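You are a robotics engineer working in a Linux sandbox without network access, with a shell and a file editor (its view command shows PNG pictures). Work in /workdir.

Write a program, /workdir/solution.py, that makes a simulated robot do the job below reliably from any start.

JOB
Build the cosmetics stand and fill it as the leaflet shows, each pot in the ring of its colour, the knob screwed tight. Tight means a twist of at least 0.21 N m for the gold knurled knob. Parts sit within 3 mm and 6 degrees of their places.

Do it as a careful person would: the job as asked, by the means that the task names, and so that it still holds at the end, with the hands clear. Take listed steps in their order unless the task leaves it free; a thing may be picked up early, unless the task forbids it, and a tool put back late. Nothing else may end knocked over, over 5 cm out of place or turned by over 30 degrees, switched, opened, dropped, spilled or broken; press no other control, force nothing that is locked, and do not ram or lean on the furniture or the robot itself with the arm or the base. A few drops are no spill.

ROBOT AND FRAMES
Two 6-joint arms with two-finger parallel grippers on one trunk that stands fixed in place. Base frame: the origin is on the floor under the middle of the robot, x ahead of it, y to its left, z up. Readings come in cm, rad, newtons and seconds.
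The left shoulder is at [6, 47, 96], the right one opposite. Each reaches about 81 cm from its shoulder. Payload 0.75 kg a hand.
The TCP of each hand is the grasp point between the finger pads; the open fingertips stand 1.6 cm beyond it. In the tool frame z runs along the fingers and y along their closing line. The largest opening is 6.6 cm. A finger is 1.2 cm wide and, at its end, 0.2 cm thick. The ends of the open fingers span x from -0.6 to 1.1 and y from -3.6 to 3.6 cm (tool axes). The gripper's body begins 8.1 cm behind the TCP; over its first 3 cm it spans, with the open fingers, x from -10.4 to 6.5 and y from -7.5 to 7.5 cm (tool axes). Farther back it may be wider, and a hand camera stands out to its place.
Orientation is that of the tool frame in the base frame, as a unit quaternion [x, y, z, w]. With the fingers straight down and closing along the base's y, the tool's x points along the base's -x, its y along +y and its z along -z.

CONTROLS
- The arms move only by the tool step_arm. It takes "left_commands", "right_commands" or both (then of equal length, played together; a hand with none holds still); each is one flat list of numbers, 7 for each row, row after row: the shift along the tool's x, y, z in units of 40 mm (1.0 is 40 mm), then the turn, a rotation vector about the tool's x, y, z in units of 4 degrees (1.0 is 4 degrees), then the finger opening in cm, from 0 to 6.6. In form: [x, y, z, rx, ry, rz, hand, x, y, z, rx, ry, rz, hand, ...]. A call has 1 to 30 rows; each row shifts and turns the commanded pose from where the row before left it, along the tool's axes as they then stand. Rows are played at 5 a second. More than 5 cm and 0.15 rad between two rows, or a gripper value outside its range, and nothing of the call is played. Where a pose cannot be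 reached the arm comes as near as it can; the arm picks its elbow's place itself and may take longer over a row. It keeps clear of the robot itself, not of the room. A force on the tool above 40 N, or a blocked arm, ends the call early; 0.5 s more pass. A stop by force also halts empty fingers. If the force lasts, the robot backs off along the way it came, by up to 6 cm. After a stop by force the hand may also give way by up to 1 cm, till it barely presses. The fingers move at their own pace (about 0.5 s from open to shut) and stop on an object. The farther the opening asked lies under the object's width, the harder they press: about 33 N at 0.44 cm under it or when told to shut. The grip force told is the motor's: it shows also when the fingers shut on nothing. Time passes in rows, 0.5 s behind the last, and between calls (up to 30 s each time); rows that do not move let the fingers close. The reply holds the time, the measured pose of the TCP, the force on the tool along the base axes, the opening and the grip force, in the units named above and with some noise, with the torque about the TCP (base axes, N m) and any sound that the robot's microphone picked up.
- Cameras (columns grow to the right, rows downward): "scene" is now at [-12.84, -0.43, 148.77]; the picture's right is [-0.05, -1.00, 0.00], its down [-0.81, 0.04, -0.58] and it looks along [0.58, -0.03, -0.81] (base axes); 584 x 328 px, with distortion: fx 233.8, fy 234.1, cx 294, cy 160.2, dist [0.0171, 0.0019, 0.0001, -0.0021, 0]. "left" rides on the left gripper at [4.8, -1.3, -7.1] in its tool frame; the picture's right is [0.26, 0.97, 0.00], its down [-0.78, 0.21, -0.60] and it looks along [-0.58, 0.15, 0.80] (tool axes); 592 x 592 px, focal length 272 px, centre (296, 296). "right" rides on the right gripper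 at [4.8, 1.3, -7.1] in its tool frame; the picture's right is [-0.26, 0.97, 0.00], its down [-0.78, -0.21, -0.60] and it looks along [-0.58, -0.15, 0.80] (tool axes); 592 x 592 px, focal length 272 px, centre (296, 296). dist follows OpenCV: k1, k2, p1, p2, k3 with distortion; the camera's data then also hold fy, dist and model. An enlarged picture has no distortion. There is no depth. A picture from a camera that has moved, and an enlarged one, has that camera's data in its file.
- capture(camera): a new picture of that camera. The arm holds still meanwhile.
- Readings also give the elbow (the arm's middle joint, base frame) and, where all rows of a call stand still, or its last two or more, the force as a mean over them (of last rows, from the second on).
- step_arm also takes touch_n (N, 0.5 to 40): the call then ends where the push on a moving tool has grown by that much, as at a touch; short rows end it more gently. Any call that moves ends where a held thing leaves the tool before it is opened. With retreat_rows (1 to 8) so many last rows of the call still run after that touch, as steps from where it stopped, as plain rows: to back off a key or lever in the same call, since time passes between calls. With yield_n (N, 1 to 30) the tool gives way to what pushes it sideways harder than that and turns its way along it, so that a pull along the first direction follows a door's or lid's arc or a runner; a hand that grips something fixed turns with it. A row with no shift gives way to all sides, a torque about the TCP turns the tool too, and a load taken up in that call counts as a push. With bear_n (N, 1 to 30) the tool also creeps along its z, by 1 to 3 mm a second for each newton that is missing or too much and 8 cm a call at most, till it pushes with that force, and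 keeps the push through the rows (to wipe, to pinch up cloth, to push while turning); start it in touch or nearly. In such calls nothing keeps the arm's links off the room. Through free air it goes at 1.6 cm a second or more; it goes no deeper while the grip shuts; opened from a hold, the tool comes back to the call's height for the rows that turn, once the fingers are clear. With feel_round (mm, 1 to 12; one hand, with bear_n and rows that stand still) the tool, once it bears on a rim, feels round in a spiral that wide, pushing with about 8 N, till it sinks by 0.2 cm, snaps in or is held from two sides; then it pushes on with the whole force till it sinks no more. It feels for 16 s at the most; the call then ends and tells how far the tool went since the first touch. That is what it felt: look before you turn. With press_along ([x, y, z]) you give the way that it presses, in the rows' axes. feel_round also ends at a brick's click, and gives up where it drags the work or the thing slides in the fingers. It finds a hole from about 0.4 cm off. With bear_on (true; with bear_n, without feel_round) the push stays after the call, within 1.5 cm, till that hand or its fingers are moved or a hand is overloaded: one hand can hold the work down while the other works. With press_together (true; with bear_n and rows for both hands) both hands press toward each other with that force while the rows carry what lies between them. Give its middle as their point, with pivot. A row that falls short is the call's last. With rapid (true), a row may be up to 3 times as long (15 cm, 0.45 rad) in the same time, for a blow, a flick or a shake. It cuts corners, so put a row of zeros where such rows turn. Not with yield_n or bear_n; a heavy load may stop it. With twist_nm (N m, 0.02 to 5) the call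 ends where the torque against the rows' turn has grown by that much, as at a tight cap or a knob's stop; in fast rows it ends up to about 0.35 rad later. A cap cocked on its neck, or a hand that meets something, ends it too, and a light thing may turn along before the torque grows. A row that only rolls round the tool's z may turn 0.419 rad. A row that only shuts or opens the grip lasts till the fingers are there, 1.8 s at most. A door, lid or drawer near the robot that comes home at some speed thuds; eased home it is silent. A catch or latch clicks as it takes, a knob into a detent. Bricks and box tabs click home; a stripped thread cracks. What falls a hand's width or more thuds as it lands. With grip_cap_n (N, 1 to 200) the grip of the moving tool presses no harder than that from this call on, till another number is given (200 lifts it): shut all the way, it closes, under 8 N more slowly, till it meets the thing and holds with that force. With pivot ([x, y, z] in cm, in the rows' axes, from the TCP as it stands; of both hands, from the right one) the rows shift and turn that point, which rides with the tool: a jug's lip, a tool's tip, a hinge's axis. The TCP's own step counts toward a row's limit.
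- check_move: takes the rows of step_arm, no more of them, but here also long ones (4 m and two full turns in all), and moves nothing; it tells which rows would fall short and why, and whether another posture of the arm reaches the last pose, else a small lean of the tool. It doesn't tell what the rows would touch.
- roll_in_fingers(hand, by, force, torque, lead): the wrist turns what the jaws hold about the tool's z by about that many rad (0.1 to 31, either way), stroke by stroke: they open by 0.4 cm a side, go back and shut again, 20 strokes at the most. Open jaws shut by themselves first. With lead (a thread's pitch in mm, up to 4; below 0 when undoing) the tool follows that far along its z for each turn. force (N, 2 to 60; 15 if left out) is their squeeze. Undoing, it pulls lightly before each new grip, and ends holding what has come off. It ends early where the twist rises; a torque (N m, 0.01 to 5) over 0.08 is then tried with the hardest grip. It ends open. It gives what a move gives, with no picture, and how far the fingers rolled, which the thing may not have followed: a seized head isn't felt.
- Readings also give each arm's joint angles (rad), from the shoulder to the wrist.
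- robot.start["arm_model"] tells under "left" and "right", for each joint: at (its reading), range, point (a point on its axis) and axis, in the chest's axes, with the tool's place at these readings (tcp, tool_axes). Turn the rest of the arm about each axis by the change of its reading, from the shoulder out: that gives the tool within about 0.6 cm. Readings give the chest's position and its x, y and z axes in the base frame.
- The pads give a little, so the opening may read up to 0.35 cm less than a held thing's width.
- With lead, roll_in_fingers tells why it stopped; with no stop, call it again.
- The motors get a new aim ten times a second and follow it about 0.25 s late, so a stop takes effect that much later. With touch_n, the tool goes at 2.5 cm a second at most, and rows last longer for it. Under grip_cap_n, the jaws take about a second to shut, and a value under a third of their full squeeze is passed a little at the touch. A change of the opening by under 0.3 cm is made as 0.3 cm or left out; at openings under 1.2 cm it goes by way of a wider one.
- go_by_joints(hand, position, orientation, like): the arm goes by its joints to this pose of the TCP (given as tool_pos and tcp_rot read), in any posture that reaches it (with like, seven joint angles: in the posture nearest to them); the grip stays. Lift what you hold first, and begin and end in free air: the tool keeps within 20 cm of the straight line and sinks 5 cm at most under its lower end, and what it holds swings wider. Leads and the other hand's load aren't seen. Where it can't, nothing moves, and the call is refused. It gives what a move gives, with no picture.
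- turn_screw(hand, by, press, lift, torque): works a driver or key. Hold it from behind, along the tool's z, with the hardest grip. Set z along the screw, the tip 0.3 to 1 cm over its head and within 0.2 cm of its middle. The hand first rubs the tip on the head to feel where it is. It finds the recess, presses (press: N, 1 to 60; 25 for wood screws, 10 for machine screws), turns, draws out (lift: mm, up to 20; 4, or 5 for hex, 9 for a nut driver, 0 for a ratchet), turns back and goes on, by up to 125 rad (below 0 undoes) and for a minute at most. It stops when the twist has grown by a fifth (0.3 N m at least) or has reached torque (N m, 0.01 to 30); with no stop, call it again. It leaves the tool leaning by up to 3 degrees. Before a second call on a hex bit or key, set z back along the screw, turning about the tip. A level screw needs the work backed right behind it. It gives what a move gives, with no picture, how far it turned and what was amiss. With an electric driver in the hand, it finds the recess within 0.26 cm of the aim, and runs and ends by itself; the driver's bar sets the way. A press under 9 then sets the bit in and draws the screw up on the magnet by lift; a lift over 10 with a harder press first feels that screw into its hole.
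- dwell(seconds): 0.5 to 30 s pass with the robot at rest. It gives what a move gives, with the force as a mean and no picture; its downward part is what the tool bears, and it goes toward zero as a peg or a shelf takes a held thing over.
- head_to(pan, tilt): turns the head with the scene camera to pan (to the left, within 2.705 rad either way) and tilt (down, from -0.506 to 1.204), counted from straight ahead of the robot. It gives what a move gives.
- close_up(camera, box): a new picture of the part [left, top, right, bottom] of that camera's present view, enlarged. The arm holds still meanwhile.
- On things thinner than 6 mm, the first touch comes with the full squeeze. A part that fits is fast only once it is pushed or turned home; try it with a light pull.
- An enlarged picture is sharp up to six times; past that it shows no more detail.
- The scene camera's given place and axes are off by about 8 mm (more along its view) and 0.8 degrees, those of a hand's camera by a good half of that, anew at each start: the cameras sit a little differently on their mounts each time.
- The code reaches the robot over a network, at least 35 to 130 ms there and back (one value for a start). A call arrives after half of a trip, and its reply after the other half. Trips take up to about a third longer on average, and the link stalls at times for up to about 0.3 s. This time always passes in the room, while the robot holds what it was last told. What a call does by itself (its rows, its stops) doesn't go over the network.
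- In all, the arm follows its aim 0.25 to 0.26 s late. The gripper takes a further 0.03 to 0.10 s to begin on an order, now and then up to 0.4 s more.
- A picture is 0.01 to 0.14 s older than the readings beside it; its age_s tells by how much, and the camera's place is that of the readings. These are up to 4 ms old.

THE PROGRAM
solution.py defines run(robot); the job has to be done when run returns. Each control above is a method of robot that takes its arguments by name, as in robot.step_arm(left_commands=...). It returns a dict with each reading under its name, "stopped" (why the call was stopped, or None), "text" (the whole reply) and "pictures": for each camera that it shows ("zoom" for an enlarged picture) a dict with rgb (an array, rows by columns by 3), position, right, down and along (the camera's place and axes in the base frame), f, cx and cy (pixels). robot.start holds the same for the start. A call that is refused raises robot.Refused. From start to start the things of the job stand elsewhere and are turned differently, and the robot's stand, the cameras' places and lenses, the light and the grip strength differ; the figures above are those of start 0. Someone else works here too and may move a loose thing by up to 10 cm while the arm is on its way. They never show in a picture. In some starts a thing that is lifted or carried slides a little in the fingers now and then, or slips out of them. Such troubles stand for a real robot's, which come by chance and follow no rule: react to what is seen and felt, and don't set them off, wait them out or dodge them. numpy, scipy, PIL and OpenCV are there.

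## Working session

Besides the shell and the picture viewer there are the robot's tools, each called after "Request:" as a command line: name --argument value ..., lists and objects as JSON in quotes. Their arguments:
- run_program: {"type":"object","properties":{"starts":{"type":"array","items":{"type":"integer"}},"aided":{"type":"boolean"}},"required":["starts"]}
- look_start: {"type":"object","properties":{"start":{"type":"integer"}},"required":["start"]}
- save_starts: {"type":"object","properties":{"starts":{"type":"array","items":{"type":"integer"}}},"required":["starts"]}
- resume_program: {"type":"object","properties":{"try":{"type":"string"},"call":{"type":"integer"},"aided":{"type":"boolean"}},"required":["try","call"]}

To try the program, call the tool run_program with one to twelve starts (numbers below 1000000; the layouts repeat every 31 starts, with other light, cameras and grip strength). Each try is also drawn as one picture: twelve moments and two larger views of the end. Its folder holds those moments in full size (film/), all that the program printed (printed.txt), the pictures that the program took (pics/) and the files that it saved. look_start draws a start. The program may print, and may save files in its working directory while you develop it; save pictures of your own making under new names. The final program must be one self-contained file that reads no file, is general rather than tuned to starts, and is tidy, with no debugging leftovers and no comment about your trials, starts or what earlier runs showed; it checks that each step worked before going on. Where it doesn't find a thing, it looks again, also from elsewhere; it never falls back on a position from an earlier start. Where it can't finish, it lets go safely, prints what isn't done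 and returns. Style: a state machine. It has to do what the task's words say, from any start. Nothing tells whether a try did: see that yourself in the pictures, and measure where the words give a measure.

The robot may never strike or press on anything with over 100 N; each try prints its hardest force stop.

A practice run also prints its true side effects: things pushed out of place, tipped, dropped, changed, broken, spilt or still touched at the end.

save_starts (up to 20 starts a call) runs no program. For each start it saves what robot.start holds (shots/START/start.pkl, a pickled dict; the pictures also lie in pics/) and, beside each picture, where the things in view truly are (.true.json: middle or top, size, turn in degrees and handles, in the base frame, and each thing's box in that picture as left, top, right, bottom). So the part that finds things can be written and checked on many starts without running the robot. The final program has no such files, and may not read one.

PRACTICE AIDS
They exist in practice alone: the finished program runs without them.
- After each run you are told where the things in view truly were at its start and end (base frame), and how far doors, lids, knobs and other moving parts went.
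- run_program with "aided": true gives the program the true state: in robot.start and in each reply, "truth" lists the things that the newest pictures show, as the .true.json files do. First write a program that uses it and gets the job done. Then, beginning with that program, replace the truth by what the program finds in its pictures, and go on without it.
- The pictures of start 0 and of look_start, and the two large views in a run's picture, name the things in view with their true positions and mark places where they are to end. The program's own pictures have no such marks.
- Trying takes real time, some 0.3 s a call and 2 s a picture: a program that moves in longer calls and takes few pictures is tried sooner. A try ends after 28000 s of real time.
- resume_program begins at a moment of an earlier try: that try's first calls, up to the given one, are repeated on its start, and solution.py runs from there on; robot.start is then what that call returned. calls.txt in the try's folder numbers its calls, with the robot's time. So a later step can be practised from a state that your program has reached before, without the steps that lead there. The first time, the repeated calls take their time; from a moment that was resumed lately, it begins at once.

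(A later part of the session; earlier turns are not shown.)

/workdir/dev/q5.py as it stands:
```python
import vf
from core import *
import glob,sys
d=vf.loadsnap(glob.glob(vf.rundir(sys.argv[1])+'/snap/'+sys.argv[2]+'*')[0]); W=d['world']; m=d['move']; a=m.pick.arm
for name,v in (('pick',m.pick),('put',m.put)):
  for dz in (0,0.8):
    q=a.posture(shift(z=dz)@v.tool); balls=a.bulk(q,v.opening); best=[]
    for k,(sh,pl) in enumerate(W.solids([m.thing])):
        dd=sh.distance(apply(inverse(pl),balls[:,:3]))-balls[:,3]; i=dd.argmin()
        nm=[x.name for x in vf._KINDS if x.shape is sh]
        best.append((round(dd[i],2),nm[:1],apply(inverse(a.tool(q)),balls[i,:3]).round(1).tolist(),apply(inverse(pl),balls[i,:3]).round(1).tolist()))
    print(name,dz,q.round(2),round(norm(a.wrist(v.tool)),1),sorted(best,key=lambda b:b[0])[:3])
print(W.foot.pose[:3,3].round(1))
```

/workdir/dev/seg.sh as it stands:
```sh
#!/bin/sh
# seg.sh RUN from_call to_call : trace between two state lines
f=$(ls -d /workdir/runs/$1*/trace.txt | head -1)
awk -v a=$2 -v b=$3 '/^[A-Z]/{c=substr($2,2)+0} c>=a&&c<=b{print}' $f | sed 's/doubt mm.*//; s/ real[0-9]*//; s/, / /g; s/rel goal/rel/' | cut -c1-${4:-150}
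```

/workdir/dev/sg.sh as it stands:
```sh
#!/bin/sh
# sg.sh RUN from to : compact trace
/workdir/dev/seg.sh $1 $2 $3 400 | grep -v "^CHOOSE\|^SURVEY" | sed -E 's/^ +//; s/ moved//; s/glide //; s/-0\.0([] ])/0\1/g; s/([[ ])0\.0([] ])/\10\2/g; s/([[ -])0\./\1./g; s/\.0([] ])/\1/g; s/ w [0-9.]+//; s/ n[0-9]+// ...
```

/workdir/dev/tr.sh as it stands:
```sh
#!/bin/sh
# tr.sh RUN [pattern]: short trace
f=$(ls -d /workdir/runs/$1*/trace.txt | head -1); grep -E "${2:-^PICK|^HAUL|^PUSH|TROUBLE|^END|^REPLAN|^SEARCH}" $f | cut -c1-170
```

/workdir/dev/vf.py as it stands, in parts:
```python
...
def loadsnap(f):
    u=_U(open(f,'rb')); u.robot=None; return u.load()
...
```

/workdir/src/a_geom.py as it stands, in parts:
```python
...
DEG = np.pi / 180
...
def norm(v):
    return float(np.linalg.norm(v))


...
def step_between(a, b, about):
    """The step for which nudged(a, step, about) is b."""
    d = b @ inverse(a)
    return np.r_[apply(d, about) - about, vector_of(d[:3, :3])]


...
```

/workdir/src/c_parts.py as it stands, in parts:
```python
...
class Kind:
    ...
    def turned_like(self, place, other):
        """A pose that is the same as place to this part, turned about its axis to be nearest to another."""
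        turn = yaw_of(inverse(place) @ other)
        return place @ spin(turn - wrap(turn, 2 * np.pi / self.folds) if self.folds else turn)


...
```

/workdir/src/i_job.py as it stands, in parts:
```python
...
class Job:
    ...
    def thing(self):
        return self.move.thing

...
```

```bash
cd /workdir && dev/sg.sh 038_start41 570 840 125 | grep -v "foot m0.[78]\|column m" | awk '/^fit/ {n++; if(n>4) next} !/^fit/ {n=0} {print}'
```

```text
CARRY c573 t869 
LINE_UP c574 t872 
fit356 divider m0.74 [.13 -.02 -.15] [.4 .7 .3] 
fit357 foot m0.65 [0 -.03 -.02] [.3 -.3 .1] 
settle False 6 [-.02 -.04 -.06] [.2 .3 .3]
fit359 divider m0.79 [.02 0 -.02] [0 .3 .1] 
fit360 foot m0.68 [0 .01 .02] [-.2 .2 -.2] 
settle False 6 [-.06 .06 -.08] [-.2 0 -.2]
fit362 divider m0.79 [.02 0 -.03] [0 .2 0] 
settle True 6 [.02 -.02 -.04] [-.2 -.3 .1]
fit365 divider m0.79 [.02 -.01 -.02] [.1 .2 0] 
INSERT c600 t906 
c601 [0  -1.27] got [.03 .11 -1.07] F [2 3 4] rel [-.04 .18 6.55] [.6 .2 .1]
c602 [0  -.2] got [0 .02 -.24] F [0 2 4] rel [-.04 .19 6.31] [.5 .2 .2]
fit368 divider m0.81 [.05 -.02 -.06] [0 .4 -.1] 
fit369 foot m0.64 [-.02 .04 .01] [-.2 0 .2] 
INSERT c604 t910 
c605 [.14 -.1 -3] got [-.02 .04 -3.01] F [2 3 4] rel [.04 .13 3.2] [.7 .6 -.9]
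c606 [.15 -.13 -1.76] got [-.02 -.03 -1.73] F [1 3 4] rel [.03 .11 1.47] [.8 .6 -.9]
c607 [0  -1.03] got [.1 0 -.8] F [-3 -3 7] rel [.15 .1 .68] [.6 .4 -.7]
c608 [0  -.24] got [.01 .01 0] F [-5 -11 10] rel [.16 .12 .68] [.7 .4 -.7]
c609 [0  -.24] got [.05 .04 -.01] F [-6 -9 12] rel [.23 .16 .69] [.7 .2 -.8]
c610 [0  -.25] got [.07 .01 -.03] F [-4 -5 14] rel [.33 .19 .67] [1 -.1 -.9]
fit371 divider m0.80 [.05 -.02 0] [-.8 .4 -.3] 
fit372 foot m0.65 [.01 .02 0] [.1 .1 .1] 
c613 [0  -.24] got [.03 .01 -.04] F [-7 -9 14] rel [.43 .16 .66] [.2 0 -1.3]
c614 [0  -.21] got [.11 .01 -.03] F [-7 -10 17] rel [.56 .18 .64] [.3 -.1 -1.3]
c615 [0  -.19] got [.01 .02 -.01] F [-7 -11 18] rel [.58 .2 .64] [.3 -.2 -1.3]
c616 [0  -.18] got [.01 .02 0] F [-10 -14 21] rel [.6 .23 .64] [.5 -.4 -1.4]
c617 [0  -.19] got [0 .04 -.03] F [-12 -17 22] rel [.61 .26 .62] [.4 -.5 -1.5]
c618 [0  -.67] got [.17 .22 -.02] F [-12 -17 26] rel [.84 .53 .62] [.8 -1 -1.1]
c619 [0  -.67] got [.08 .13 -.02] F [-15 -22 30] rel [.96 .69 .62] [1.1 -1.4 -1.1]
c620 [0  2.27] got [-.01 -.1 .01] F [1 0 8] rel [.86 .57 .59] [.8 -.5 -.9]
c621 [0  2.26] got [-.37 -.83 -.35] F [9 16 -8] rel [.29 -.44 .17] [-1.3 1.3 -.9]
c622 [0  2.61] got [-.27 -.14 2.35] F [5 11 -7] rel [-.03 -.62 2.51] [-1.8 1.7 -1.1]
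fit374 divider m0.83 [.01 .03 -.25] [.4 .9 1] 
fit375 foot m0.60 [-.18 -.11 .01] [0 0 2.6] 
c625 [.31 .14 -1] got [.01 .14 .16] F [-6 -11 1] rel [.16 .01 2.42] [-.7 2.4 -1.7]
INSERT c625 t939 
c626 [0  -.98] got [.18 .13 -.56] F [-6 -9 4] rel [.38 .18 1.87] [-.2 2.1 -1.8]
c627 [0  -.43] got [0 0 -.54] F [-5 -10 4] rel [.37 .17 1.32] [-.3 2.2 -1.7]
c628 [0  -.88] got [-.05 .1 -.7] F [-4 -8 3] rel [.34 .28 .63] [-.1 2.1 -2]
c629 [0  -.19] got [0 -.01 -.25] F [-4 -9 4] rel [.34 .28 .38] [-.1 2.1 -2]
fit377 divider m0.80 [0 -.01 .11] [.1 1.2 -.4] 
fit378 foot m0.65 [-.01 .02 -.01] [0 0 .1] 
c632 [0  2.38] got [-.17 -.35 .4] F [1 1 -8] rel [.03 -.21 .89] [-1.5 4.2 -2.5]
c633 [0  1.98] got [-.03 -.05 2.03] F [2 2 -7] rel [0 -.25 2.92] [-1.4 4.1 -2.4]
fit380 divider m0.82 [-.05 0 -.03] [.4 .7 0] 
fit381 foot m0.62 [.01 -.04 -.01] [0  -.1] 
c636 [.71 .11 -1] got [.41 .37 .59] F [-10 -15 3] rel [.42 .31 3.53] [0 4.2 -1.8]
INSERT c636 t952 
c637 [.02 -.29 -2.09] got [.26 .31 -1.42] F [-2 2 5] rel [.74 .7 2.13] [.9 3.8 -1.6]
c638 [0  -.69] got [-.04 0 -.75] F [-1 2 5] rel [.7 .69 1.37] [.9 3.9 -1.8]
c639 [0  -.93] got [0  -.98] F [-3 -3 5] rel [.7 .67 .4] [.7 3.9 -1.6]
fit383 divider m0.80 [.01 -.03 0] [-.5 0 -.6] 
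fit384 foot m0.63 [.48 .37 0] [0 0 -.7] 
c642 [0  2.5] got [-.03 -.46 .44] F [4 10 -8] rel [.12 -.4 .81] [-1.2 4.7 -2.2]
c643 [0  2.06] got [-.13 -.05 1.98] F [2 6 -7] rel [-.02 -.43 2.79] [-1.2 4.7 -2]
fit386 divider m0.85 [.05 0 -.1] [.9 1 .5] 
fit387 foot m0.59 [.02 -.09 0] [0 0 .2] 
c646 [.74 .33 -1] got [.57 .52 .7] F [-9 -17 2] rel [.66 .36 3.44] [.7 5.2 -1]
INSERT c646 t966 
c647 [-.08 -.3 -1.99] got [.09 .12 -1.49] F [-1 1 4] rel [.8 .52 1.96] [1.2 4.8 -1]
c648 [0  -.52] got [0  -.52] F [0 4 4] rel [.8 .54 1.44] [1.4 4.8 -1]
c649 [0  -1] got [-.01 -.02 -1.13] F [-1 4 4] rel [.79 .51 .31] [1.3 5 -1.1]
fit389 divider m0.83 [-.03 -.03 0] [-.6 .1 -.7] 
fit390 foot m0.63 [.56 .32 -.01] [0  -.8] 
TROUBLE the divider does not go in
RECOVER c651 t970 
c654 [-.96 -.49 9.33] got [-.47 -1.52 7.46] F [4 7 -6] rel [-.45 -1.65 7.71] [-1 5.6 -2.5]
REPLAN c661 t982 
CARRY c661 t982 
LINE_UP c662 t988 
fit392 divider m0.78 [-.07 -.15 .2] [2.2 -.3 .7] 
fit393 foot m0.59 [.03 -.04 -.03] [0 .1 .5] 
settle False 6 [.05 .09 .07] [.6 .3 .1]
fit395 divider m0.74 [0 -.01 0] [.1 0 0] 
fit396 foot m0.61 [.01 -.02 .04] [-.2 0 -.5] 
settle False 6 [.01 .06 -.12] [.2 .1 -.3]
fit398 divider m0.75 [0 -.01 .01] [.1 0 ] 
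fit399 foot m0.63 [-.02 -.01 .01] [0 -.1 .1] 
settle True 2 [-.05 0 -.01] [.2 .3 -.1]
fit401 divider m0.76 [0 0 .01] [.1 0 0] 
fit402 foot m0.65 [-.01 -.02 0] [0 -.1 0] 
INSERT c684 t1016 
c685 [0  -1.25] got [-.07 .03 -1.1] F [2 1 3] rel [.01 .1 6.5] [-.1 -.4 .5]
fit404 divider m0.74 [-.01 -.01 .02] [.1 0 0] 
fit405 foot m0.67 [-.02 -.02 .04] [-.1 -.2 -.1] 
INSERT c687 t1020 
c688 [0 .36 -3] got [-.05 .31 -2.98] F [0 1 3] rel [.43 .08 3.49] [.1 -.7 .3]
c689 [.05 .14 -2.05] got [.03 -.02 -2.11] F [-4 -3 4] rel [.43 .07 1.38] [.2 -.7 .2]
c690 [0  -.94] got [.07 0 -.84] F [-4 -4 5] rel [.43 -.02 .54] [0 -.7 .3]
fit407 divider m0.84 [0 0 -.01] [-.1 0 .1] 
fit408 foot m0.63 [-.01 0 -.03] [.4 .3 .3] 
c693 [0  -.61] got [-.02 -.07 -.7] F [-3 -4 4] rel [.43 -.02 -.14] [-.1 -.2 -.7]
RELEASE c693 t1030 
grip 2 -> 1.98 .1 tool [-.25 .3 -.05]
c695 [.3 -5.03 5.55] got [.1 -4.92 4.04] F [15 8 -6] 
fit410 foot m0.64 [0 0 .02] [.1 0 -.1] 
fit411 divider m0.91 [0 .41 -.13] [.3 0 -.5] 
fit412 divider m0.88 [-.02 .11 -.01] [0 0 -.5] 
PICK c704 t1040 divider r40 cost 1.6 from [65.2 -23.1 75] lean 0
fit413 divider m0.73 [.14 .04 -.06] [-.1 .4 .3] 
settle True 2 [0 .03 -.01] [-.4 -.2 0]
c709 [1.68 -.05 -2] got [1.61 -.05 -2] F [-12 -6 4] 
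c710 [.46 -.01 -.46] got [.54 .1 -.49] F [-13 -7 4] 
c711 [.11 -.11 -.2] got [.12 -.13 -.15] F [-11 -6 4] 
grip 0 -> .28 32.5 tool [.03 .02 -.02]
c713 [0  4.6] got [-.28 -.43 2.64] F [3 2 -8] rel [19.58 -23.54 1.47] [-.8 2 -2.3]
c714 [0  1.96] got [-.05 -.09 1.92] F [1 0 -8] rel [19.51 -23.64 3.39] [-1 2.1 -2.4]
CARRY c714 t1057 
LINE_UP c715 t1060 
fit414 divider m0.77 [.23 -.04 -.17] [.8 .1 -.1] 
fit415 foot m0.58 [-.11 .08 .05] [-.9 -.1 -1] 
settle False 6 [-.12 -.07 .02] [-.3 .1 .2]
fit417 divider m0.72 [0 .01 -.02] [-.2 .3 .2] 
fit418 foot m0.57 [.06 -.01 -.03] [.3 .4 .4] 
settle False 6 [-.09 .09 .02] [-.4 .4 -.2]
fit420 divider m0.72 [.01 0 -.01] [0 .3 0] 
fit421 foot m0.63 [0 0 -.03] [.2 0 0] 
settle False 6 [-.13 .19 .12] [.1 -.1 -.4]
fit423 divider m0.75 [.02 -.01 -.02] [.1 0 -.1] 
fit424 foot m0.67 [-.01 -.02 .01] [.1 0 ] 
INSERT c741 t1096 
c742 [0  -1.46] got [-.11 .4 -1.13] F [0 3 4] rel [-.03 .26 6.69] [.4 -.2 -.4]
c743 [0  -.33] got [.04 .03 -.16] F [1 2 5] rel [.02 .29 6.53] [.4 -.2 -.4]
c744 [0  -.17] got [0 .02 -.03] F [2 5 5] rel [.05 .31 6.51] [.4 -.6 -.4]
c745 [0  -.16] got [.01 .03 -.01] F [1 3 7] rel [.07 .37 6.51] [.6 -.7 -.3]
c746 [0  -.15] got [.02 .05 -.03] F [-1 0 9] rel [.11 .42 6.49] [.6 -.8 -.3]
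fit426 divider m0.77 [.03 -.02 -.05] [-.1 .4 -.3] 
fit427 foot m0.64 [.05 .01 -.02] [.1 -.4 .3] 
INSERT c748 t1102 
c749 [.09 -.37 -3] got [-.54 .01 -3.63] F [-1 1 4] rel [-.45 .48 2.89] [.1 .6 -.6]
c750 [0  -1.44] got [.1 .01 -1.31] F [0 3 3] rel [-.35 .5 1.58] [.3 .6 -.7]
c751 [0  -1.13] got [-.05 .01 -1.16] F [0 2 3] rel [-.4 .52 .42] [.4 .6 -.9]
fit429 divider m0.52 [.04 0 .04] [3.2 -.5 -.3] 
fit430 divider m0.55 [-.25 -.11 -.33] [-2.6 -6.4 -.8] 
fit431 divider m0.61 [.05 -.03 -.02] [2.7 -3.6 .6] 
fit432 divider m0.48 [.23 -.1 .07] [6.2 -1.7 -2.4] 
c754 [0  3.07] got [-.33 -.47 .87] F [2 7 -8] rel [-.23 .09 .64] [1.1 -1.6 -.7]
c755 [0  2.2] got [-.12 -.05 2.02] F [1 4 -7] rel [-.36 .01 2.66] [.8 -1.6 -.5]
fit468 divider m0.79 [.25 -.07 .34] [-.4 -2.7 .1] 
fit469 foot m0.67 [-.09 -.34 -.02] [0  1.6] 
c758 [.27 -.75 -1] got [-.08 -.11 -.34] F [6 19 -5] rel [.14 .38 2.7] [.8 -4.6 -1.6]
INSERT c758 t1121 
c759 [0  -1.26] got [.34 .05 .13] F [2 6 3] rel [.54 .5 2.86] [2 -5.2 -2.2]
c760 [0  1.6] got [-.13 -.26 -.08] F [5 13 -8] rel [.33 .14 2.76] [.7 -4.6 -1.7]
c761 [0  1.68] got [-.11 -.2 1.45] F [2 9 -8] rel [.18 -.08 4.19] [.4 -4.4 -1.7]
fit471 divider m0.83 [-.08 .06 .15] [0 -1.6 .7] 
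fit472 foot m0.64 [-.04 -.4 .03] [0 0 1] 
c764 [.31 -.82 -1] got [-.02 -.16 -.38] F [6 19 -4] rel [.27 .39 3.98] [.8 -6.1 -1.3]
INSERT c764 t1128 
c765 [.14 -.32 -2.54] got [.29 -.03 -.85] F [0 5 4] rel [.65 .45 3.17] [2.2 -6.9 -1.5]
c766 [0  1.6] got [-.1 -.38 -.12] F [2 10 -6] rel [.45 -.03 3.02] [1 -6.4 -1.3]
c767 [0  1.72] got [-.1 -.42 .94] F [0 2 -9] rel [.24 -.54 3.93] [.1 -5.7 -1.6]
fit474 divider m0.84 [-.08 .02 .09] [-.1 -.7 .2] 
fit475 foot m0.66 [.03 -.92 -.01] [0  1.9] 
c770 [.46 -1.09 -1] got [.57 -.81 -.31] F [6 16 -4] rel [.81 -.25 3.78] [.6 -6.8 -3.5]
INSERT c770 t1137 
c771 [-.21 -.01 -2.33] got [.16 .03 -.83] F [-1 3 5] rel [1.03 -.17 2.98] [1.8 -7.4 -4.5]
TROUBLE the divider does not go in
RECOVER c771 t1138 
c774 [.22 2.07 7.02] got [.82 .68 4.77] F [1 0 -8] rel [1.8 .14 7.65] [-.4 -6.3 -5.1]
REPLAN c781 t1147 
CARRY c781 t1147 
LINE_UP c782 t1152 
fit477 divider m0.78 [-.07 -.01 .05] [-1.1 -2.4 -.7] 
fit478 foot m0.61 [.06 .02 .1] [-.6 .3 -.5] 
settle True 5 [0  0] [-.4 .3 .2]
fit480 divider m0.78 [0 .01 0] [-.1 .1 .1] 
fit481 foot m0.63 [.05 -.03 -.04] [.3 -.5 .5] 
INSERT c791 t1162 
c792 [0  -1.42] got [-.07 .11 -1.32] F [2 2 4] rel [-.11 .13 6.46] [.2 .2 -.6]
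fit483 divider m0.78 [.01 0 -.01] [0 -.1 0] 
fit484 foot m0.68 [-.01 .01 -.01] [.1 0 .1] 
INSERT c794 t1166 
c795 [.53 -.07 -3] got [-.07 .28 -3.16] F [-1 -1 5] rel [-.11 .48 3.28] [-.1 .5 -.4]
c796 [.6 -.25 -1.83] got [.53 -.09 -1.83] F [-2 -3 4] rel [.4 .3 1.45] [-.2 .4 -.1]
c797 [0  -1.01] got [.13 .06 -1.03] F [-1 -2 4] rel [.55 .35 .42] [0 .3 -.1]
fit486 divider m0.65 [-.07 -.01 .03] [.3 -.1 -.1] 
fit487 divider m0.37 [-.21 -.21 -.09] [-4 -3.5 -.6] 
fit488 divider m0.59 [-.41 .04 -.1] [.1 -1.2 1.8] 
fit489 divider m0.52 [.12 -.04 -.03] [3.6 -3.5 -1.5] 
RELEASE c799 t1172 
grip 2 -> 1.98 .1 tool [.12 -.16 -.01]
c801 [0  7.7] got [-.26 -.96 5.65] F [0  -7] 
fit525 foot m0.61 [.01 -.02 .03] [0 -.2 0] 
fit526 divider m0.81 [.24 .56 .13] [1.8 5.1 2.7] 
fit527 divider m0.52 [-.12 .29 0] [-.1 -.1 3.8] 
TROUBLE the divider is not in its place
RECOVER c803 t1183 
HAUL c812 t1191 HAUL r45 to (51,-4) +90
settle True 4 [.15 .04 .06] [-.2 -.1 -.1]
c819 [1.9 -.04 -1.69] got [1.91 -.12 -1.54] F [-10 -14 -1] 
c820 [.41 .08 -.58] got [.38 .08 -.39] F [-8 -12 -1] 
c821 [.25 0 -.4] got [.26 -.02 -.56] F [-10 -15 -2] 
grip 0 -> .7 32.7 tool [.04 .02 .01]
c823 [0  2.5] got [-.17 -.16 .75] F [-9 -15 -10] 
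c824 [0  1.75] got [.06 -.03 1.19] F [-7 -11 -12] 
steer c826 [.52 -.32 -.71] [.4 1.1 -.9] dq [-.429 -.003 .036 1.418 -.035 -2.426] F [7 5 -10]
c827 [0  -1.25] got [-.02 .04 -.63] F [15 10 -5] 
c828 [0  -.4] got [-.03 -.04 -.35] F [15 10 -5] 
c829 [0  -.4] got [.08 -.05 -.15] F [19 11 -3] 
grip 2.4000000000000004 -> 2.4 0 tool [-.06 .1 .15]
c831 [.01 -4.95 5.65] got [.25 -4.82 6.21] F [19 10 2] 
PICK c839 t1237 divider r40 cost 1.9 from [65.2 -15.1 75] lean 0
fit530 divider m0.71 [.11 .03 -.05] [0 -.7 .2] 
settle True 3 [.11 -.02 .06] [.2 -.1 -.2]
c845 [1.72 .01 -1.87] got [1.8 .02 -1.51] F [-14 -10 3] 
c846 [.3 -.02 -.82] got [.66 .05 .01] F [-11 -9 9] 
c847 [-.16 -.07 -1.06] got [.48 -.04 .07] F [-6 -6 15] 
TROUBLE the hand does not get to the divider
```

```bash
cd /workdir/dev && python3 vf.py 038_start41 359 360 372 && sed -n 1,40p ../runs/038_start41/printed.txt | cut -c1-200; ls ../runs/038_start41
```

```text
haul: the left arm stopped: stopped in row 5 (left hand): the force on the tool passed its limit at 40 N (the readings are from after the stop); the commanded pose is now the measured one
haul: the left arm stopped: stopped in row 3 (left hand): the force on the tool passed its limit at 40 N (the readings are from after the stop); the commanded pose is now the measured one
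haul: the right arm stopped: stopped in row 4 (right hand): the force on the tool passed its limit at 40 N (the readings are from after the stop); the commanded pose is now the measured one
insert: the divider does not go in
insert: the divider does not go in
release: the divider is not in its place
pick: the hand does not get to the divider
pick: the hand does not get to the divider
choose: there is no way to move the divider
choose: there is no way to move the divider
choose: there is no way to move the divider
pick: the divider is not where it was
choose: there is no way to move the divider
pick: the divider is not where it was
choose: there is no way to move the divider
choose: there is no way to move the divider
choose: there is no way to move the divider
choose: there is no way to move the divider
choose: there is no way to move the divider
choose: there is no way to move the divider
choose: there is no way to move the divider
not done: 1 x divider, 1 x tray, 4 x lipstick, 1 x spacer, 1 x dish, 1 x washer, 1 x knob
calls.txt
film
film.png
fits
pics
printed.txt
snap
solution.py
trace.txt
```

View /workdir/v/a.png

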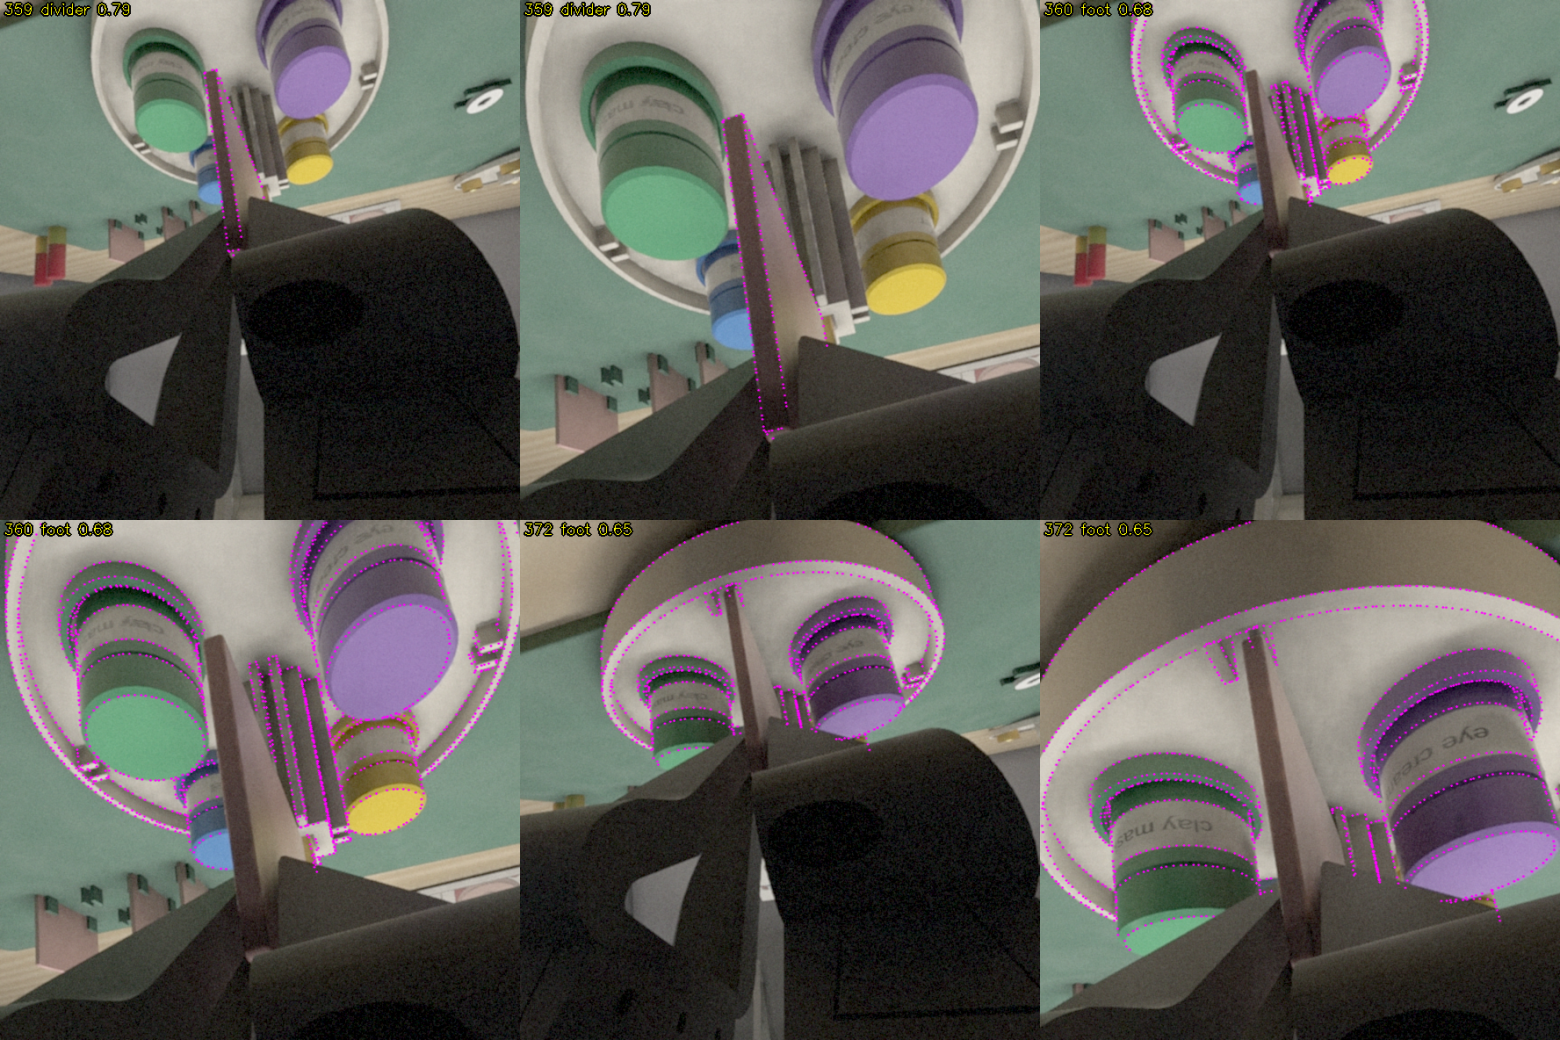

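```bash
cd /workdir/dev && cat > q7.py <<'E'
import vf
from core import *
import glob,sys,re,os
# first in-hand fit vs grasp hold, in tool axes
rows=[]
for rd in sorted(glob.glob('/workdir/runs/03[3-8]*')):
    S=sorted(glob.glob(rd+'/snap/*'))
    S.sort(key=lambda f:(int(os.path.basename(f)[:4]),os.path.getmtime(f)))
    for i,f in enumerate(S):
        if f.endswith('_CARRY.pk') and S[i-1].endswith('_PICK.pk') and i+2<len(S) and S[i+1].endswith('LINE_UP.pk'):
            try: a=vf.loadsnap(f); b=vf.loadsnap(S[i+2])
            except Exception: continue
            if b['hold'] is None: continue
            k=a['move'].thing.kind; h0,h1=a['hold'],b['hold']
            h1=k.turned_like(h1,h0)
            st=step_between(h0,h1,np.array([0,0,0.6]))
            rows.append((k.name.split()[-1],*st[:3],*st[3:]/DEG,rd[-11:],os.path.basename(f)[:4]))
for k in sorted(set(r[0] for r in rows)):
    a=np.array([r[1:7] for r in rows if r[0]==k]); print(k,len(a),'median',np.median(a,0).round(2),'mad',(1.48*np.median(abs(a-np.median(a,0)),0)).round(2))
for r in rows:
    if r[0]=='divider' or norm(r[1:4])>0.3 or norm(r[4:7])>2.5: print('%-8s %+.2f %+.2f %+.2f  %+.1f %+.1f %+.1f %s %s'%r)
E
python3 q7.py
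```

```text
column 6 median [ 0.02 -0.02 -0.11  0.63 -0.51  0.19] mad [0.03 0.02 0.03 0.52 0.57 0.88]
dish 5 median [ 0.   -0.   -0.05  0.13 -0.07 -0.04] mad [0.13 0.02 0.05 0.1  0.18 0.07]
divider 24 median [-0.07 -0.04  0.06 -0.06 -0.24 -0.04] mad [0.05 0.04 0.05 0.28 0.79 0.28]
knob 5 median [ 0.   -0.01 -0.03  0.11 -0.39  0.  ] mad [0.02 0.03 0.09 0.08 0.29 0.  ]
lipstick 20 median [ 0.04 -0.01 -0.12  0.04 -0.03 -0.04] mad [0.12 0.04 0.09 0.33 0.45 0.29]
pot 25 median [ 0.04 -0.01 -0.13  0.07 -0.12 -0.06] mad [0.06 0.02 0.1  0.26 0.48 0.14]
spacer 5 median [ 0.08 -0.03 -0.04 -0.36  0.01  0.26] mad [0.19 0.03 0.08 0.26 0.41 0.2 ]
tray 5 median [ 0.08 -0.   -0.01  0.09 -0.17 -0.12] mad [0.24 0.02 0.09 0.02 0.08 0.1 ]
washer 5 median [-0.04 -0.01  0.03  0.18  0.18 -0.07] mad [0.04 0.01 0.02 0.08 0.08 0.04]
divider  -0.09 -0.03 -0.00  -0.1 +0.1 +0.3 038_start33 0365
divider  -0.10 -0.01 +0.02  -0.1 +0.1 +0.0 038_start33 0418
divider  -0.10 -0.02 +0.05  +0.1 +1.3 +0.5 038_start33 0504
divider  +0.03 -0.01 -0.01  -0.0 -0.9 +0.3 038_start33 0550
tray     +0.25 +0.00 +0.33  +0.1 -0.7 -0.2 038_start33 0600
lipstick +0.04 +0.01 -0.37  +0.8 +0.4 -0.6 038_start33 0691
lipstick +0.16 +0.03 -0.40  +0.4 -0.6 -0.3 038_start33 0740
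divider  -0.05 +0.01 +0.07  +0.3 -0.5 -0.1 038_start34 0346
divider  -0.10 -0.02 +0.05  -0.1 -0.7 -0.5 038_start34 0398
divider  -0.09 -0.04 +0.22  -0.1 -0.0 +0.0 038_start34 0488
divider  -0.09 -0.02 +0.21  +0.2 -0.2 +0.1 038_start34 0559
tray     +0.29 -0.00 +0.25  +0.5 -0.2 -0.1 038_start34 0597
spacer   +1.50 -0.03 +1.84  -1.4 +0.4 +1.0 038_start34 0778
divider  -0.02 -0.09 +0.05  -0.0 -0.7 -0.1 038_start35 0379
divider  -0.11 -0.07 -0.01  -0.0 -0.3 -0.2 038_start35 0432
divider  -0.20 -0.08 +0.05  +0.0 +0.6 -0.4 038_start35 0519
divider  -0.17 -0.09 +0.03  -0.1 +0.7 -0.1 038_start35 0557
column   +0.04 -0.04 -0.12  +2.1 -0.4 +1.6 038_start40 0105
divider  -0.05 -0.06 +0.08  -0.4 -0.4 +0.4 038_start40 0355
divider  +0.01 -0.04 -0.03  -0.5 -1.0 -0.0 038_start40 0397
divider  +0.01 +0.02 +0.06  +0.3 +0.7 +0.0 038_start40 0459
divider  +0.03 +0.05 +0.06  +0.3 -0.9 -0.3 038_start40 0538
pot      +0.03 +0.00 +0.03  -0.3 +3.7 -0.4 038_start41 0336
divider  -0.06 -0.07 +0.29  -0.7 +1.4 +0.1 038_start41 0573
divider  -0.09 -0.09 +0.33  -0.6 +0.6 +0.5 038_start41 0714
divider  -0.01 +0.01 +0.01  -0.1 -0.8 -0.2 038_start41 0887
divider  -0.02 +0.01 +0.23  +0.1 -1.0 -0.5 038_start41 0936
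divider  -0.07 -0.04 +0.09  +0.0 +0.7 +0.4 038_start46 0427
divider  -0.06 -0.05 +0.06  -0.3 -0.7 -0.1 038_start46 0474
divider  -0.03 -0.06 +0.13  -0.3 -0.2 -0.3 038_start46 0564
divider  -0.13 -0.06 +0.08  -0.4 +0.1 -0.2 038_start46 0617
lipstick +0.29 -0.05 -0.05  -0.1 +0.2 +0.1 038_start46 0712
```

```bash
cd /workdir && dev/tr.sh 038_start41 '^PICK|^HAUL|^PUSH|TROUBLE' | head -16 | cut -c1-110; dev/sg.sh 038_start41 221 296 125; for s in 33 34 35 40 41 46; do echo $s; grep -A14 "^HAUL" runs/038_start$s/trace.txt | grep "^HAUL\|steer" | cut -c1-150; done
```

```text
HAUL c70 t101 real109 HAUL l45 to (55,-0) +0
PICK c96 t138 real152 column l65 cost 3.3 from [37.4, 7.2, 74.0] lean 0
PICK c153 t212 real248 yellow pot l30 cost 1.1 from [39.9, -0.1, 74.4] lean 11
PICK c156 t217 real254 yellow pot l30 cost 0.3 from [39.4, -0.0, 74.0] lean 0
PICK c194 t263 real310 ASIDE knob l30 cost 2.3 from [42.8, -5.5, 75.0] lean 0
HAUL c221 t301 real356 HAUL l45 to (48,-2) +0
  TROUBLE the left arm stopped: stopped in row 5 (left hand): the force on the tool passed its limit at 40 N (
HAUL c246 t332 real400 HAUL l58 to (48,-2) +0
  TROUBLE the left arm stopped: stopped in row 3 (left hand): the force on the tool passed its limit at 40 N (
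HAUL c271 t371 real457 HAUL r45 to (48,-2) +0
  TROUBLE the right arm stopped: stopped in row 4 (right hand): the force on the tool passed its limit at 40 N
HAUL c297 t407 real505 HAUL r45 to (48,-2) +0
PICK c325 t449 real553 green pot r55 cost 5.4 from [46.6, -37.3, 76.0] lean 90
PICK c406 t614 real832 green pot r42 cost 3.4 from [39.2, -18.2, 76.1] lean 90
PICK c448 t677 real907 purple pot r55 cost 5.9 from [55.1, -36.3, 76.0] lean 90
HAUL c482 t728 real971 HAUL l45 to (49,-1) -90
HAUL c221 t301 HAUL l45 to (48,-2) +0
fit033 foot m0.89 [.03 0 0] [.1 0 0] 
settle True 2 [-.13 0 .03] [.1 0 .2]
c226 [1.23 -1.2 -1.91] got [1.17 -1.08 -2.04] F [-12 11 0] 
c227 [.36 -.41 -.29] got [.49 -.49 -.22] F [-14 13 -2] 
c228 [.02 -.07 -.28] got [.02 .02 -.28] F [-11 11 0] 
grip 0 -> .8 32.9 tool [-.02 -.06 -.05]
c230 [0  4] got [.01 -.04 1.91] F [-7 7 -9] 
c231 [0  2.09] got [.16 -.13 1.99] F [-11 10 -10] 
steer c232 [6.22 .92 -3.34] [-.3 5.1 -.3] dq [-.027 -.002 .09 .041 -.038 -.06] F [-15 14 -8]
TROUBLE the left arm stopped: stopped in row 5 (left hand): the force on the tool passed its limit at 40 N (the readings are 
RECOVER c232 t319 
c235 [0  -.59] got [.08 -.09 .08] F [-1 2 -1] 
c236 [0  -.4] got [.02 -.02 -.26] F [1 0 1] 
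c237 [0  -.4] got [-.01 0 -.36] F [2 -2 1] 
grip 2.4000000000000004 -> 2.4 0 tool [-.01 .02 -.07]
c239 [-3.53 3.46 5.65] got [-3.22 3.12 4.7] F [13 -12 -1] 
HAUL c246 t332 HAUL l58 to (48,-2) +0
fit034 foot m0.93 [.01 -.05 0] [0 0 0] 
settle True 2 [.02 .08 .06] [.2 -.2 0]
c251 [.92 -1.96 -1.33] got [.92 -2.08 -1.16] F [-11 9 2] 
c252 [.24 -.32 -.49] got [.22 -.22 -.57] F [-10 8 3] 
c253 [.13 -.33 -.08] got [.14 -.37 -.03] F [-12 9 2] 
grip 0 -> .78 33.3 tool [.09 -.07 .01]
c255 [0  4] got [-.18 .06 .33] F [3 -2 -14] 
c256 [0  3.67] got [.13 -.21 1.57] F [16 -12 -19] 
c257 [0  2.11] got [.12 -.16 1.36] F [22 -18 -21] 
steer c258 [6.52 .67 -.19] [1.5 5.6 -1] dq [0 -.002 .006 .005 .003 .002] F [-7 5 -3]
TROUBLE the left arm stopped: stopped in row 3 (left hand): the force on the tool passed its limit at 40 N (the readings are 
RECOVER c258 t358 
c261 [0  -3.08] got [-.03 0 -2.75] F [2 -2 0] 
c262 [0  -.4] got [.09 -.04 -.07] F [1 -1 2] 
grip 2.4000000000000004 -> 2.38 0 tool [-.1 -.06 0]
c264 [-2.72 5.28 4.41] got [-2.44 5.03 3.08] F [13 -11 -3] 
HAUL c271 t371 HAUL r45 to (48,-2) +0
fit035 foot m0.82 [.07 .04 -.01] [-.1 .1 -.2] 
settle True 2 [-.02 -.1 -.07] [-.3 0 0]
c276 [1.24 1.41 -1.9] got [1.19 1.4 -2] F [-11 -11 -1] 
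c277 [.34 .31 -.32] got [.35 .41 -.22] F [-13 -12 -2] 
c278 [.14 .06 -.31] got [.07 .09 -.29] F [-13 -12 -1] 
grip 0 -> .8 33.2 tool [.06 -.01 0]
c280 [0  4] got [-.11 -.15 1.5] F [-6 -6 -10] 
c281 [0  2.5] got [.11 .08 1.93] F [-1 -1 -11] 
steer c282 [5.36 .23 -2.71] [.5 4.8 .1] dq [.011 -.006 .088 -.023 -.052 .029] F [-13 -12 -7]
TROUBLE the right arm stopped: stopped in row 4 (right hand): the force on the tool passed its limit at 40 N (the readings ar
RECOVER c282 t394 
c285 [0  -.77] got [.16 .2 .16] F [2 2 0] 
c286 [0  -.4] got [.01 .04 -.37] F [2 1 0] 
c287 [0  -.4] got [.03 .02 -.39] F [2 1 2] 
c288 [0  -.4] got [.09 -.04 -.07] F [-6 -6 -2] 
grip 2.4000000000000004 -> 2.4 .1 tool [.01 -.01 0]
c290 [-3.46 -3.54 5.65] got [-3.52 -3.42 4.32] F [13 13 1] 
33
HAUL c71 t93 real100 HAUL l30 to (37,3) +0
   steer c84 miss [0.42, -0.11, -1.14] [-0.3, 1.3, -0.1] dq [-0.224, -0.312, 0.559, 0.153, -0.239, -0.285] F [10.0, -14.0, -5.0]
HAUL c465 t630 real843 HAUL l30 to (36,3) -150
   steer c479 miss [0.31, 0.19, -0.32] [0.1, 1.0, -0.2] dq [0.376, -0.0, 0.008, -1.02, -0.007, 3.088] F [-8.0, 6.0, -10.0]
34
HAUL c71 t107 real110 HAUL l30 to (38,1) +0
   steer c82 miss [-0.02, 0.27, 1.61] [0.3, -1.3, -0.3] dq [-0.072, 0.051, -0.109, 0.038, -0.007, -0.089] F [-6.0, 10.0, -6.0]
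HAUL c274 t364 real460 HAUL r15 to (37,1) -60
   steer c287 miss [0.12, 0.1, -0.31] [0.1, 0.8, 0.2] dq [0.133, -0.0, 0.009, -0.3, -0.043, 1.226] F [0.0, -2.0, -8.0]
HAUL c429 t570 real732 HAUL r30 to (36,2) +120
   steer c441 miss [0.27, -0.36, -1.74] [-0.4, 1.9, 0.0] dq [-0.322, -0.004, 0.056, 0.974, -0.062, -2.576] F [4.0, 6.0, -12.0]
HAUL c453 t609 real793 HAUL l30 to (36,2) +30
   steer c464 miss [0.29, -0.24, 0.23] [0.3, 0.1, -0.3] dq [-0.114, -0.018, 0.037, 0.41, -0.005, -0.84] F [10.0, -18.0, -8.0]
35
HAUL c71 t95 real103 HAUL l30 to (42,1) +0
   steer c82 miss [0.19, -0.33, 0.39] [-0.0, -0.2, -0.0] dq [-0.164, -0.119, 0.193, 0.106, -0.119, -0.205] F [13.0, -17.0, -3.0]
HAUL c192 t258 real329 HAUL r30 to (39,-2) +0
   steer c203 miss [-0.0, 0.24, -0.1] [-0.1, 0.1, -0.2] dq [0.033, -0.175, 0.304, -0.029, -0.174, 0.048] F [11.0, 18.0, -5.0]
HAUL c288 t381 real497 HAUL l30 to (40,-2) -60
   steer c299 miss [0.27, -0.15, -0.71] [-0.4, 0.6, 0.3] dq [0.207, -0.017, 0.061, -0.68, -0.148, 1.512] F [14.0, -19.0, -8.0]
HAUL c460 t609 real834 HAUL r30 to (40,-3) +120
   steer c472 miss [0.27, -0.15, -0.43] [0.7, 1.3, -0.9] dq [-0.325, -0.004, 0.02, 0.952, -0.018, -2.563] F [-2.0, -1.0, -6.0]
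HAUL c485 t652 real892 HAUL l30 to (40,-3) +30
   steer c495 miss [0.17, -0.35, -0.62] [0.3, 0.7, 0.1] dq [-0.103, -0.002, 0.032, 0.373, -0.061, -0.781] F [9.0, -14.0, -10.0]
40
HAUL c69 t89 real99 HAUL l30 to (41,7) +0
   steer c80 miss [0.05, 0.18, 0.9] [-0.2, -0.5, -0.3] dq [-0.127, -0.002, -0.014, 0.099, -0.032, -0.187] F [-3.0, 4.0, -8.0]
HAUL c166 t218 real274 HAUL l30 to (34,1) +0
   steer c177 miss [0.13, -0.15, 0.46] [0.4, -0.4, 0.0] dq [-0.221, -0.059, 0.088, 0.136, -0.087, -0.284] F [9.0, -16.0, -5.0]
HAUL c288 t384 real498 HAUL r30 to (34,-0) -60
   steer c299 miss [0.04, 0.25, -0.18] [-0.6, 0.5, 1.0] dq [0.204, -0.022, 0.055, -0.697, -0.08, 1.559] F [9.0, 18.0, -8.0]
HAUL c424 t583 real762 HAUL l15 to (34,0) -90
   steer c436 miss [0.3, -0.08, -0.43] [-0.2, 0.6, 0.2] dq [0.144, 0.002, 0.009, -0.388, -0.022, 1.785] F [8.0, -12.0, -4.0]
41
HAUL c70 t101 real109 HAUL l45 to (55,-0) +0
   steer c81 miss [0.18, 0.09, 0.92] [0.2, -0.0, -0.1] dq [-0.098, 0.0, -0.017, 0.099, -0.026, -0.149] F [3.0, -2.0, -3.0]
HAUL c221 t301 real356 HAUL l45 to (48,-2) +0
   steer c232 miss [6.22, 0.92, -3.34] [-0.3, 5.1, -0.3] dq [-0.027, -0.002, 0.09, 0.041, -0.038, -0.06] F [-15.0, 14.0, -8.0]
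HAUL c246 t332 real400 HAUL l58 to (48,-2) +0
   steer c258 miss [6.52, 0.67, -0.19] [1.5, 5.6, -1.0] dq [-0.0, -0.002, 0.006, 0.005, 0.003, 0.002] F [-7.0, 5.0, -3.0]
HAUL c271 t371 real457 HAUL r45 to (48,-2) +0
   steer c282 miss [5.36, 0.23, -2.71] [0.5, 4.8, 0.1] dq [0.011, -0.006, 0.088, -0.023, -0.052, 0.029] F [-13.0, -12.0, -7.0]
HAUL c297 t407 real505 HAUL r45 to (48,-2) +0
   steer c309 miss [0.41, 0.05, 0.85] [0.1, -0.7, 0.0] dq [0.078, -0.177, 0.301, -0.087, -0.196, 0.121] F [15.0, 16.0, -4.0]
HAUL c482 t728 real971 HAUL l45 to (49,-1) -90
   steer c495 miss [0.43, 0.17, -2.13] [0.0, 1.5, -0.6] dq [0.393, -0.0, 0.07, -1.412, -0.073, 2.371] F [15.0, -12.0, -13.0]
HAUL c812 t1191 real1916 HAUL r45 to (51,-4) +90
   steer c826 miss [0.52, -0.32, -0.71] [0.4, 1.1, -0.9] dq [-0.429, -0.003, 0.036, 1.418, -0.035, -2.426] F [7.0, 5.0, -10.0]
46
HAUL c70 t105 real111 HAUL l30 to (37,6) +0
   steer c81 miss [-0.14, 0.2, 1.24] [0.4, -1.1, 0.2] dq [-0.057, -0.001, -0.021, 0.035, -0.037, -0.074] F [-6.0, 9.0, -7.0]
HAUL c168 t279 real405 HAUL r30 to (35,1) +0
   steer c178 miss [0.32, 0.27, -0.07] [0.1, 0.4, 0.1] dq [-0.018, -0.176, 0.301, 0.007, -0.155, -0.019] F [11.0, 18.0, -4.0]
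HAUL c230 t365 real530 HAUL r30 to (35,1) -30
   steer c240 miss [0.18, 0.31, 0.59] [-0.4, -0.3, 0.3] dq [0.113, -0.027, 0.04, -0.397, -0.067, 0.809] F [10.0, 17.0, -8.0]
HAUL c392 t582 real821 HAUL l30 to (35,2) -30
   steer c403 miss [0.23, -0.17, -0.13] [-0.1, 0.1, 0.3] dq [0.114, -0.016, 0.039, -0.413, -0.062, 0.83] F [10.0, -17.0, -8.0]
HAUL c504 t722 real1044 HAUL r30 to (35,2) +120
   steer c516 miss [0.55, -0.08, -1.01] [0.0, 1.7, -0.4] dq [-0.334, 0.001, 0.026, 0.971, -0.042, -2.608] F [9.0, 10.0, -8.0]
HAUL c529 t762 real1107 HAUL l30 to (36,1) +30
   steer c540 miss [-0.01, -0.46, -0.24] [0.1, 0.4, -0.4] dq [-0.117, -0.003, 0.025, 0.41, -0.053, -0.836] F [8.0, -12.0, -11.0]
```

```bash
cd /workdir/dev && python3 q5.py 038_start41 0839_PICK; python3 q5.py 038_start41 0858_PICK; python3 q5.py 038_start41 0877_PICK; dev=1; ./sg.sh 038_start41 847 892 125;  python3 vf.py 038_start41 526 530 531 532
```

```text
pick 0 [ 0.65  0.97  1.04 -0.68  0.67  1.1 ] 55.3 [(np.float64(1.14), ['divider'], [1.2, 2.1, -3.0], [-4.7, -1.9, 6.6]), (np.float64(2.14), [], [0.5, 1.2, 1.4], [7.2, -17.9, 3.6]), (np.float64(3.24), ['green pot'], [5.4, 1.5, -7.9], [-3.7, -5.2, 6.6])]
pick 0.8 [ 0.65  0.96  1.04 -0.67  0.68  1.09] 55.3 [(np.float64(1.32), ['divider'], [1.0, 1.9, -2.0], [-4.0, -2.1, 6.7]), (np.float64(2.9), [], [0.5, 1.2, 1.4], [7.2, -17.9, 4.4]), (np.float64(3.69), ['green pot'], [5.4, 1.4, -7.9], [-3.7, -5.2, 7.4])]
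put 0 [ 0.99  0.7   1.54 -0.95  0.58  1.52] 47.4 [(np.float64(1.23), ['yellow pot'], [-0.5, 1.2, 1.5], [-1.9, -2.8, 4.3]), (np.float64(1.31), ['purple pot'], [-0.5, -1.2, 1.4], [-1.9, 2.9, 4.3]), (np.float64(3.06), ['foot'], [0.5, 1.2, 1.5], [-6.6, 1.2, 4.6])]
put 0.8 [ 0.99  0.69  1.54 -0.93  0.59  1.5 ] 47.4 [(np.float64(1.53), ['yellow pot'], [-0.5, 1.2, 1.5], [-1.9, -2.8, 5.1]), (np.float64(1.6), ['purple pot'], [-0.5, -1.2, 1.4], [-1.9, 2.9, 5.1]), (np.float64(3.7), ['column'], [-0.5, -1.2, 1.4], [-5.8, -1.4, 5.1])]
[52.  -4.7 75. ]
pick 0 [ 0.7   1.09  0.8  -0.62  0.79  1.05] 57.8 [(np.float64(0.96), ['green pot'], [5.4, 1.5, -7.9], [-2.9, -1.3, 6.6]), (np.float64(1.18), ['divider'], [1.0, -1.9, -2.0], [-4.1, 2.1, 6.0]), (np.float64(1.45), ['column'], [5.4, 1.5, -7.9], [1.4, -5.1, 6.6])]
pick 0.8 [ 0.7   1.07  0.8  -0.62  0.8   1.04] 57.8 [(np.float64(1.35), ['divider'], [1.0, -1.9, -2.0], [-4.1, 2.1, 6.8]), (np.float64(1.48), ['column'], [5.4, 1.4, -7.9], [1.4, -5.1, 7.4]), (np.float64(1.69), ['green pot'], [5.4, 1.4, -7.9], [-2.9, -1.3, 7.4])]
put 0 [ 0.99  0.7   1.54 -0.95  0.58  1.52] 47.4 [(np.float64(1.23), ['yellow pot'], [-0.5, 1.2, 1.5], [-1.9, -2.8, 4.3]), (np.float64(1.31), ['purple pot'], [-0.5, -1.2, 1.4], [-1.9, 2.9, 4.3]), (np.float64(3.06), ['foot'], [0.5, 1.2, 1.5], [-6.6, 1.2, 4.6])]
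put 0.8 [ 0.99  0.69  1.54 -0.93  0.59  1.5 ] 47.4 [(np.float64(1.53), ['yellow pot'], [-0.5, 1.2, 1.5], [-1.9, -2.8, 5.1]), (np.float64(1.6), ['purple pot'], [-0.5, -1.2, 1.4], [-1.9, 2.9, 5.1]), (np.float64(3.7), ['column'], [-0.5, -1.2, 1.4], [-5.8, -1.4, 5.1])]
[52.  -4.7 75. ]
pick 0 [ 0.62  1.02  0.89 -0.45  0.81  0.87] 57.0 [(np.float64(1.2), ['divider'], [1.2, 2.1, -3.0], [-4.5, -1.9, 6.9]), (np.float64(2.02), [], [0.5, 1.2, 1.4], [7.1, -17.8, 3.5]), (np.float64(3.35), [], [0.5, 1.2, 1.4], [7.1, -17.8, 3.5])]
pick 0.8 [ 0.62  1.01  0.88 -0.44  0.82  0.87] 57.0 [(np.float64(1.45), ['divider'], [1.0, 1.9, -2.0], [-3.8, -2.1, 7.0]), (np.float64(2.78), [], [0.5, 1.2, 1.5], [7.1, -17.8, 4.3]), (np.float64(4.15), [], [0.5, 1.2, 1.5], [7.1, -17.8, 4.3])]
put 0 [ 0.96  0.72  1.45 -0.63  0.65  1.2 ] 49.1 [(np.float64(1.28), ['yellow pot'], [-0.5, 1.2, 1.5], [-2.0, -2.8, 4.1]), (np.float64(1.36), ['purple pot'], [-0.5, -1.2, 1.4], [-2.0, 2.9, 4.1]), (np.float64(2.79), ['foot'], [-9.5, -1.0, -12.3], [-5.6, -1.0, 21.5])]
put 0.8 [ 0.96  0.7   1.45 -0.62  0.66  1.18] 49.1 [(np.float64(1.5), ['yellow pot'], [-0.5, 1.2, 1.5], [-2.0, -2.8, 4.9]), (np.float64(1.57), ['purple pot'], [-0.5, -1.2, 1.4], [-2.0, 2.9, 4.9]), (np.float64(3.01), ['foot'], [-9.5, -1.0, -12.3], [-5.6, -1.0, 22.3])]
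[52.  -4.7 75. ]
RECOVER c847 t1254 
grip 2 -> 2 .1 tool [.01 -.01 0]
c851 [-5.27 0 5.31] got [-6.01 -.35 2.17] F [13 11 -7] 
PICK c858 t1264 divider r40 cost 2.3 from [65.3 -11 75] lean 0
fit531 divider m0.79 [.11 .05 -.02] [0 -.4 -.2] 
settle True 3 [-.18 -.01 -.02] [.2 .1 -.1]
c864 [-.12 .01 -2.73] got [-.16 .24 -2.79] F [4 3 3] 
c865 [.03 -.23 -.55] got [-.03 .02 -.65] F [1 2 4] 
c866 [.06 -.25 -.2] got [-.21 -.15 -.69] F [8 7 -1] 
TROUBLE the hand does not get to the divider
RECOVER c866 t1279 
grip 2 -> 2 0 tool [0 -.01 -.01]
c870 [.14 -.05 8.59] got [-.24 -.82 6.36] F [1 2 -7] 
PICK c877 t1288 divider r32 cost 2.4 from [65.4 -15 75] lean 0
fit532 divider m0.74 [.06 -.03 -.02] [-.1 1.4 .1] 
settle True 2 [.04 .03 -.02] [.2 .1 -.3]
c882 [1.45 -.04 -2.18] got [1.43 .11 -2.16] F [-18 -13 2] 
c883 [.34 -.15 -.53] got [.35 -.05 -.59] F [-18 -12 3] 
c884 [.16 -.1 -.19] got [.12 -.11 -.17] F [-18 -12 3] 
grip 0 -> .28 33.3 tool [.03 .04 .02]
c886 [0  4.6] got [-.24 -.78 2.43] F [-1 0 -8] rel [15.67 -13.79 1.33] [-.7 2.4 -12.5]
c887 [0  2.17] got [.05 .03 1.98] F [1 1 -7] rel [15.72 -13.78 3.31] [-.7 2.4 -12.6]
CARRY c887 t1306 
LINE_UP c888 t1309 
fit533 divider m0.76 [.02 .01 0] [.1 -.4 0] 
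fit534 foot m0.66 [-.04 -.01 .04] [.1 -.3 -.1] 
fit535 column m0.67 [.02 .01 0] [0 0 .3] 
settle True 5 [.03 0 -.02] [-.3 .3 0]
fit536 divider m0.70 [.02 0 .01] [0 -.4 .2] 
fit537 foot m0.66 [.02 -.03 -.02] [-.2 0 .1] 
fit538 column m0.68 [-.01 0 0] [0  -.1] 
settle True 4 [-.06 0 .01] [-.3 0 .1]
fit539 divider m0.70 [-.01 0 .02] [0 0 0] 
fit540 foot m0.65 [0 .03 .02] [.1 0 0] 
fit541 column m0.68 [0 0 0] [0 0 -.1] 
```

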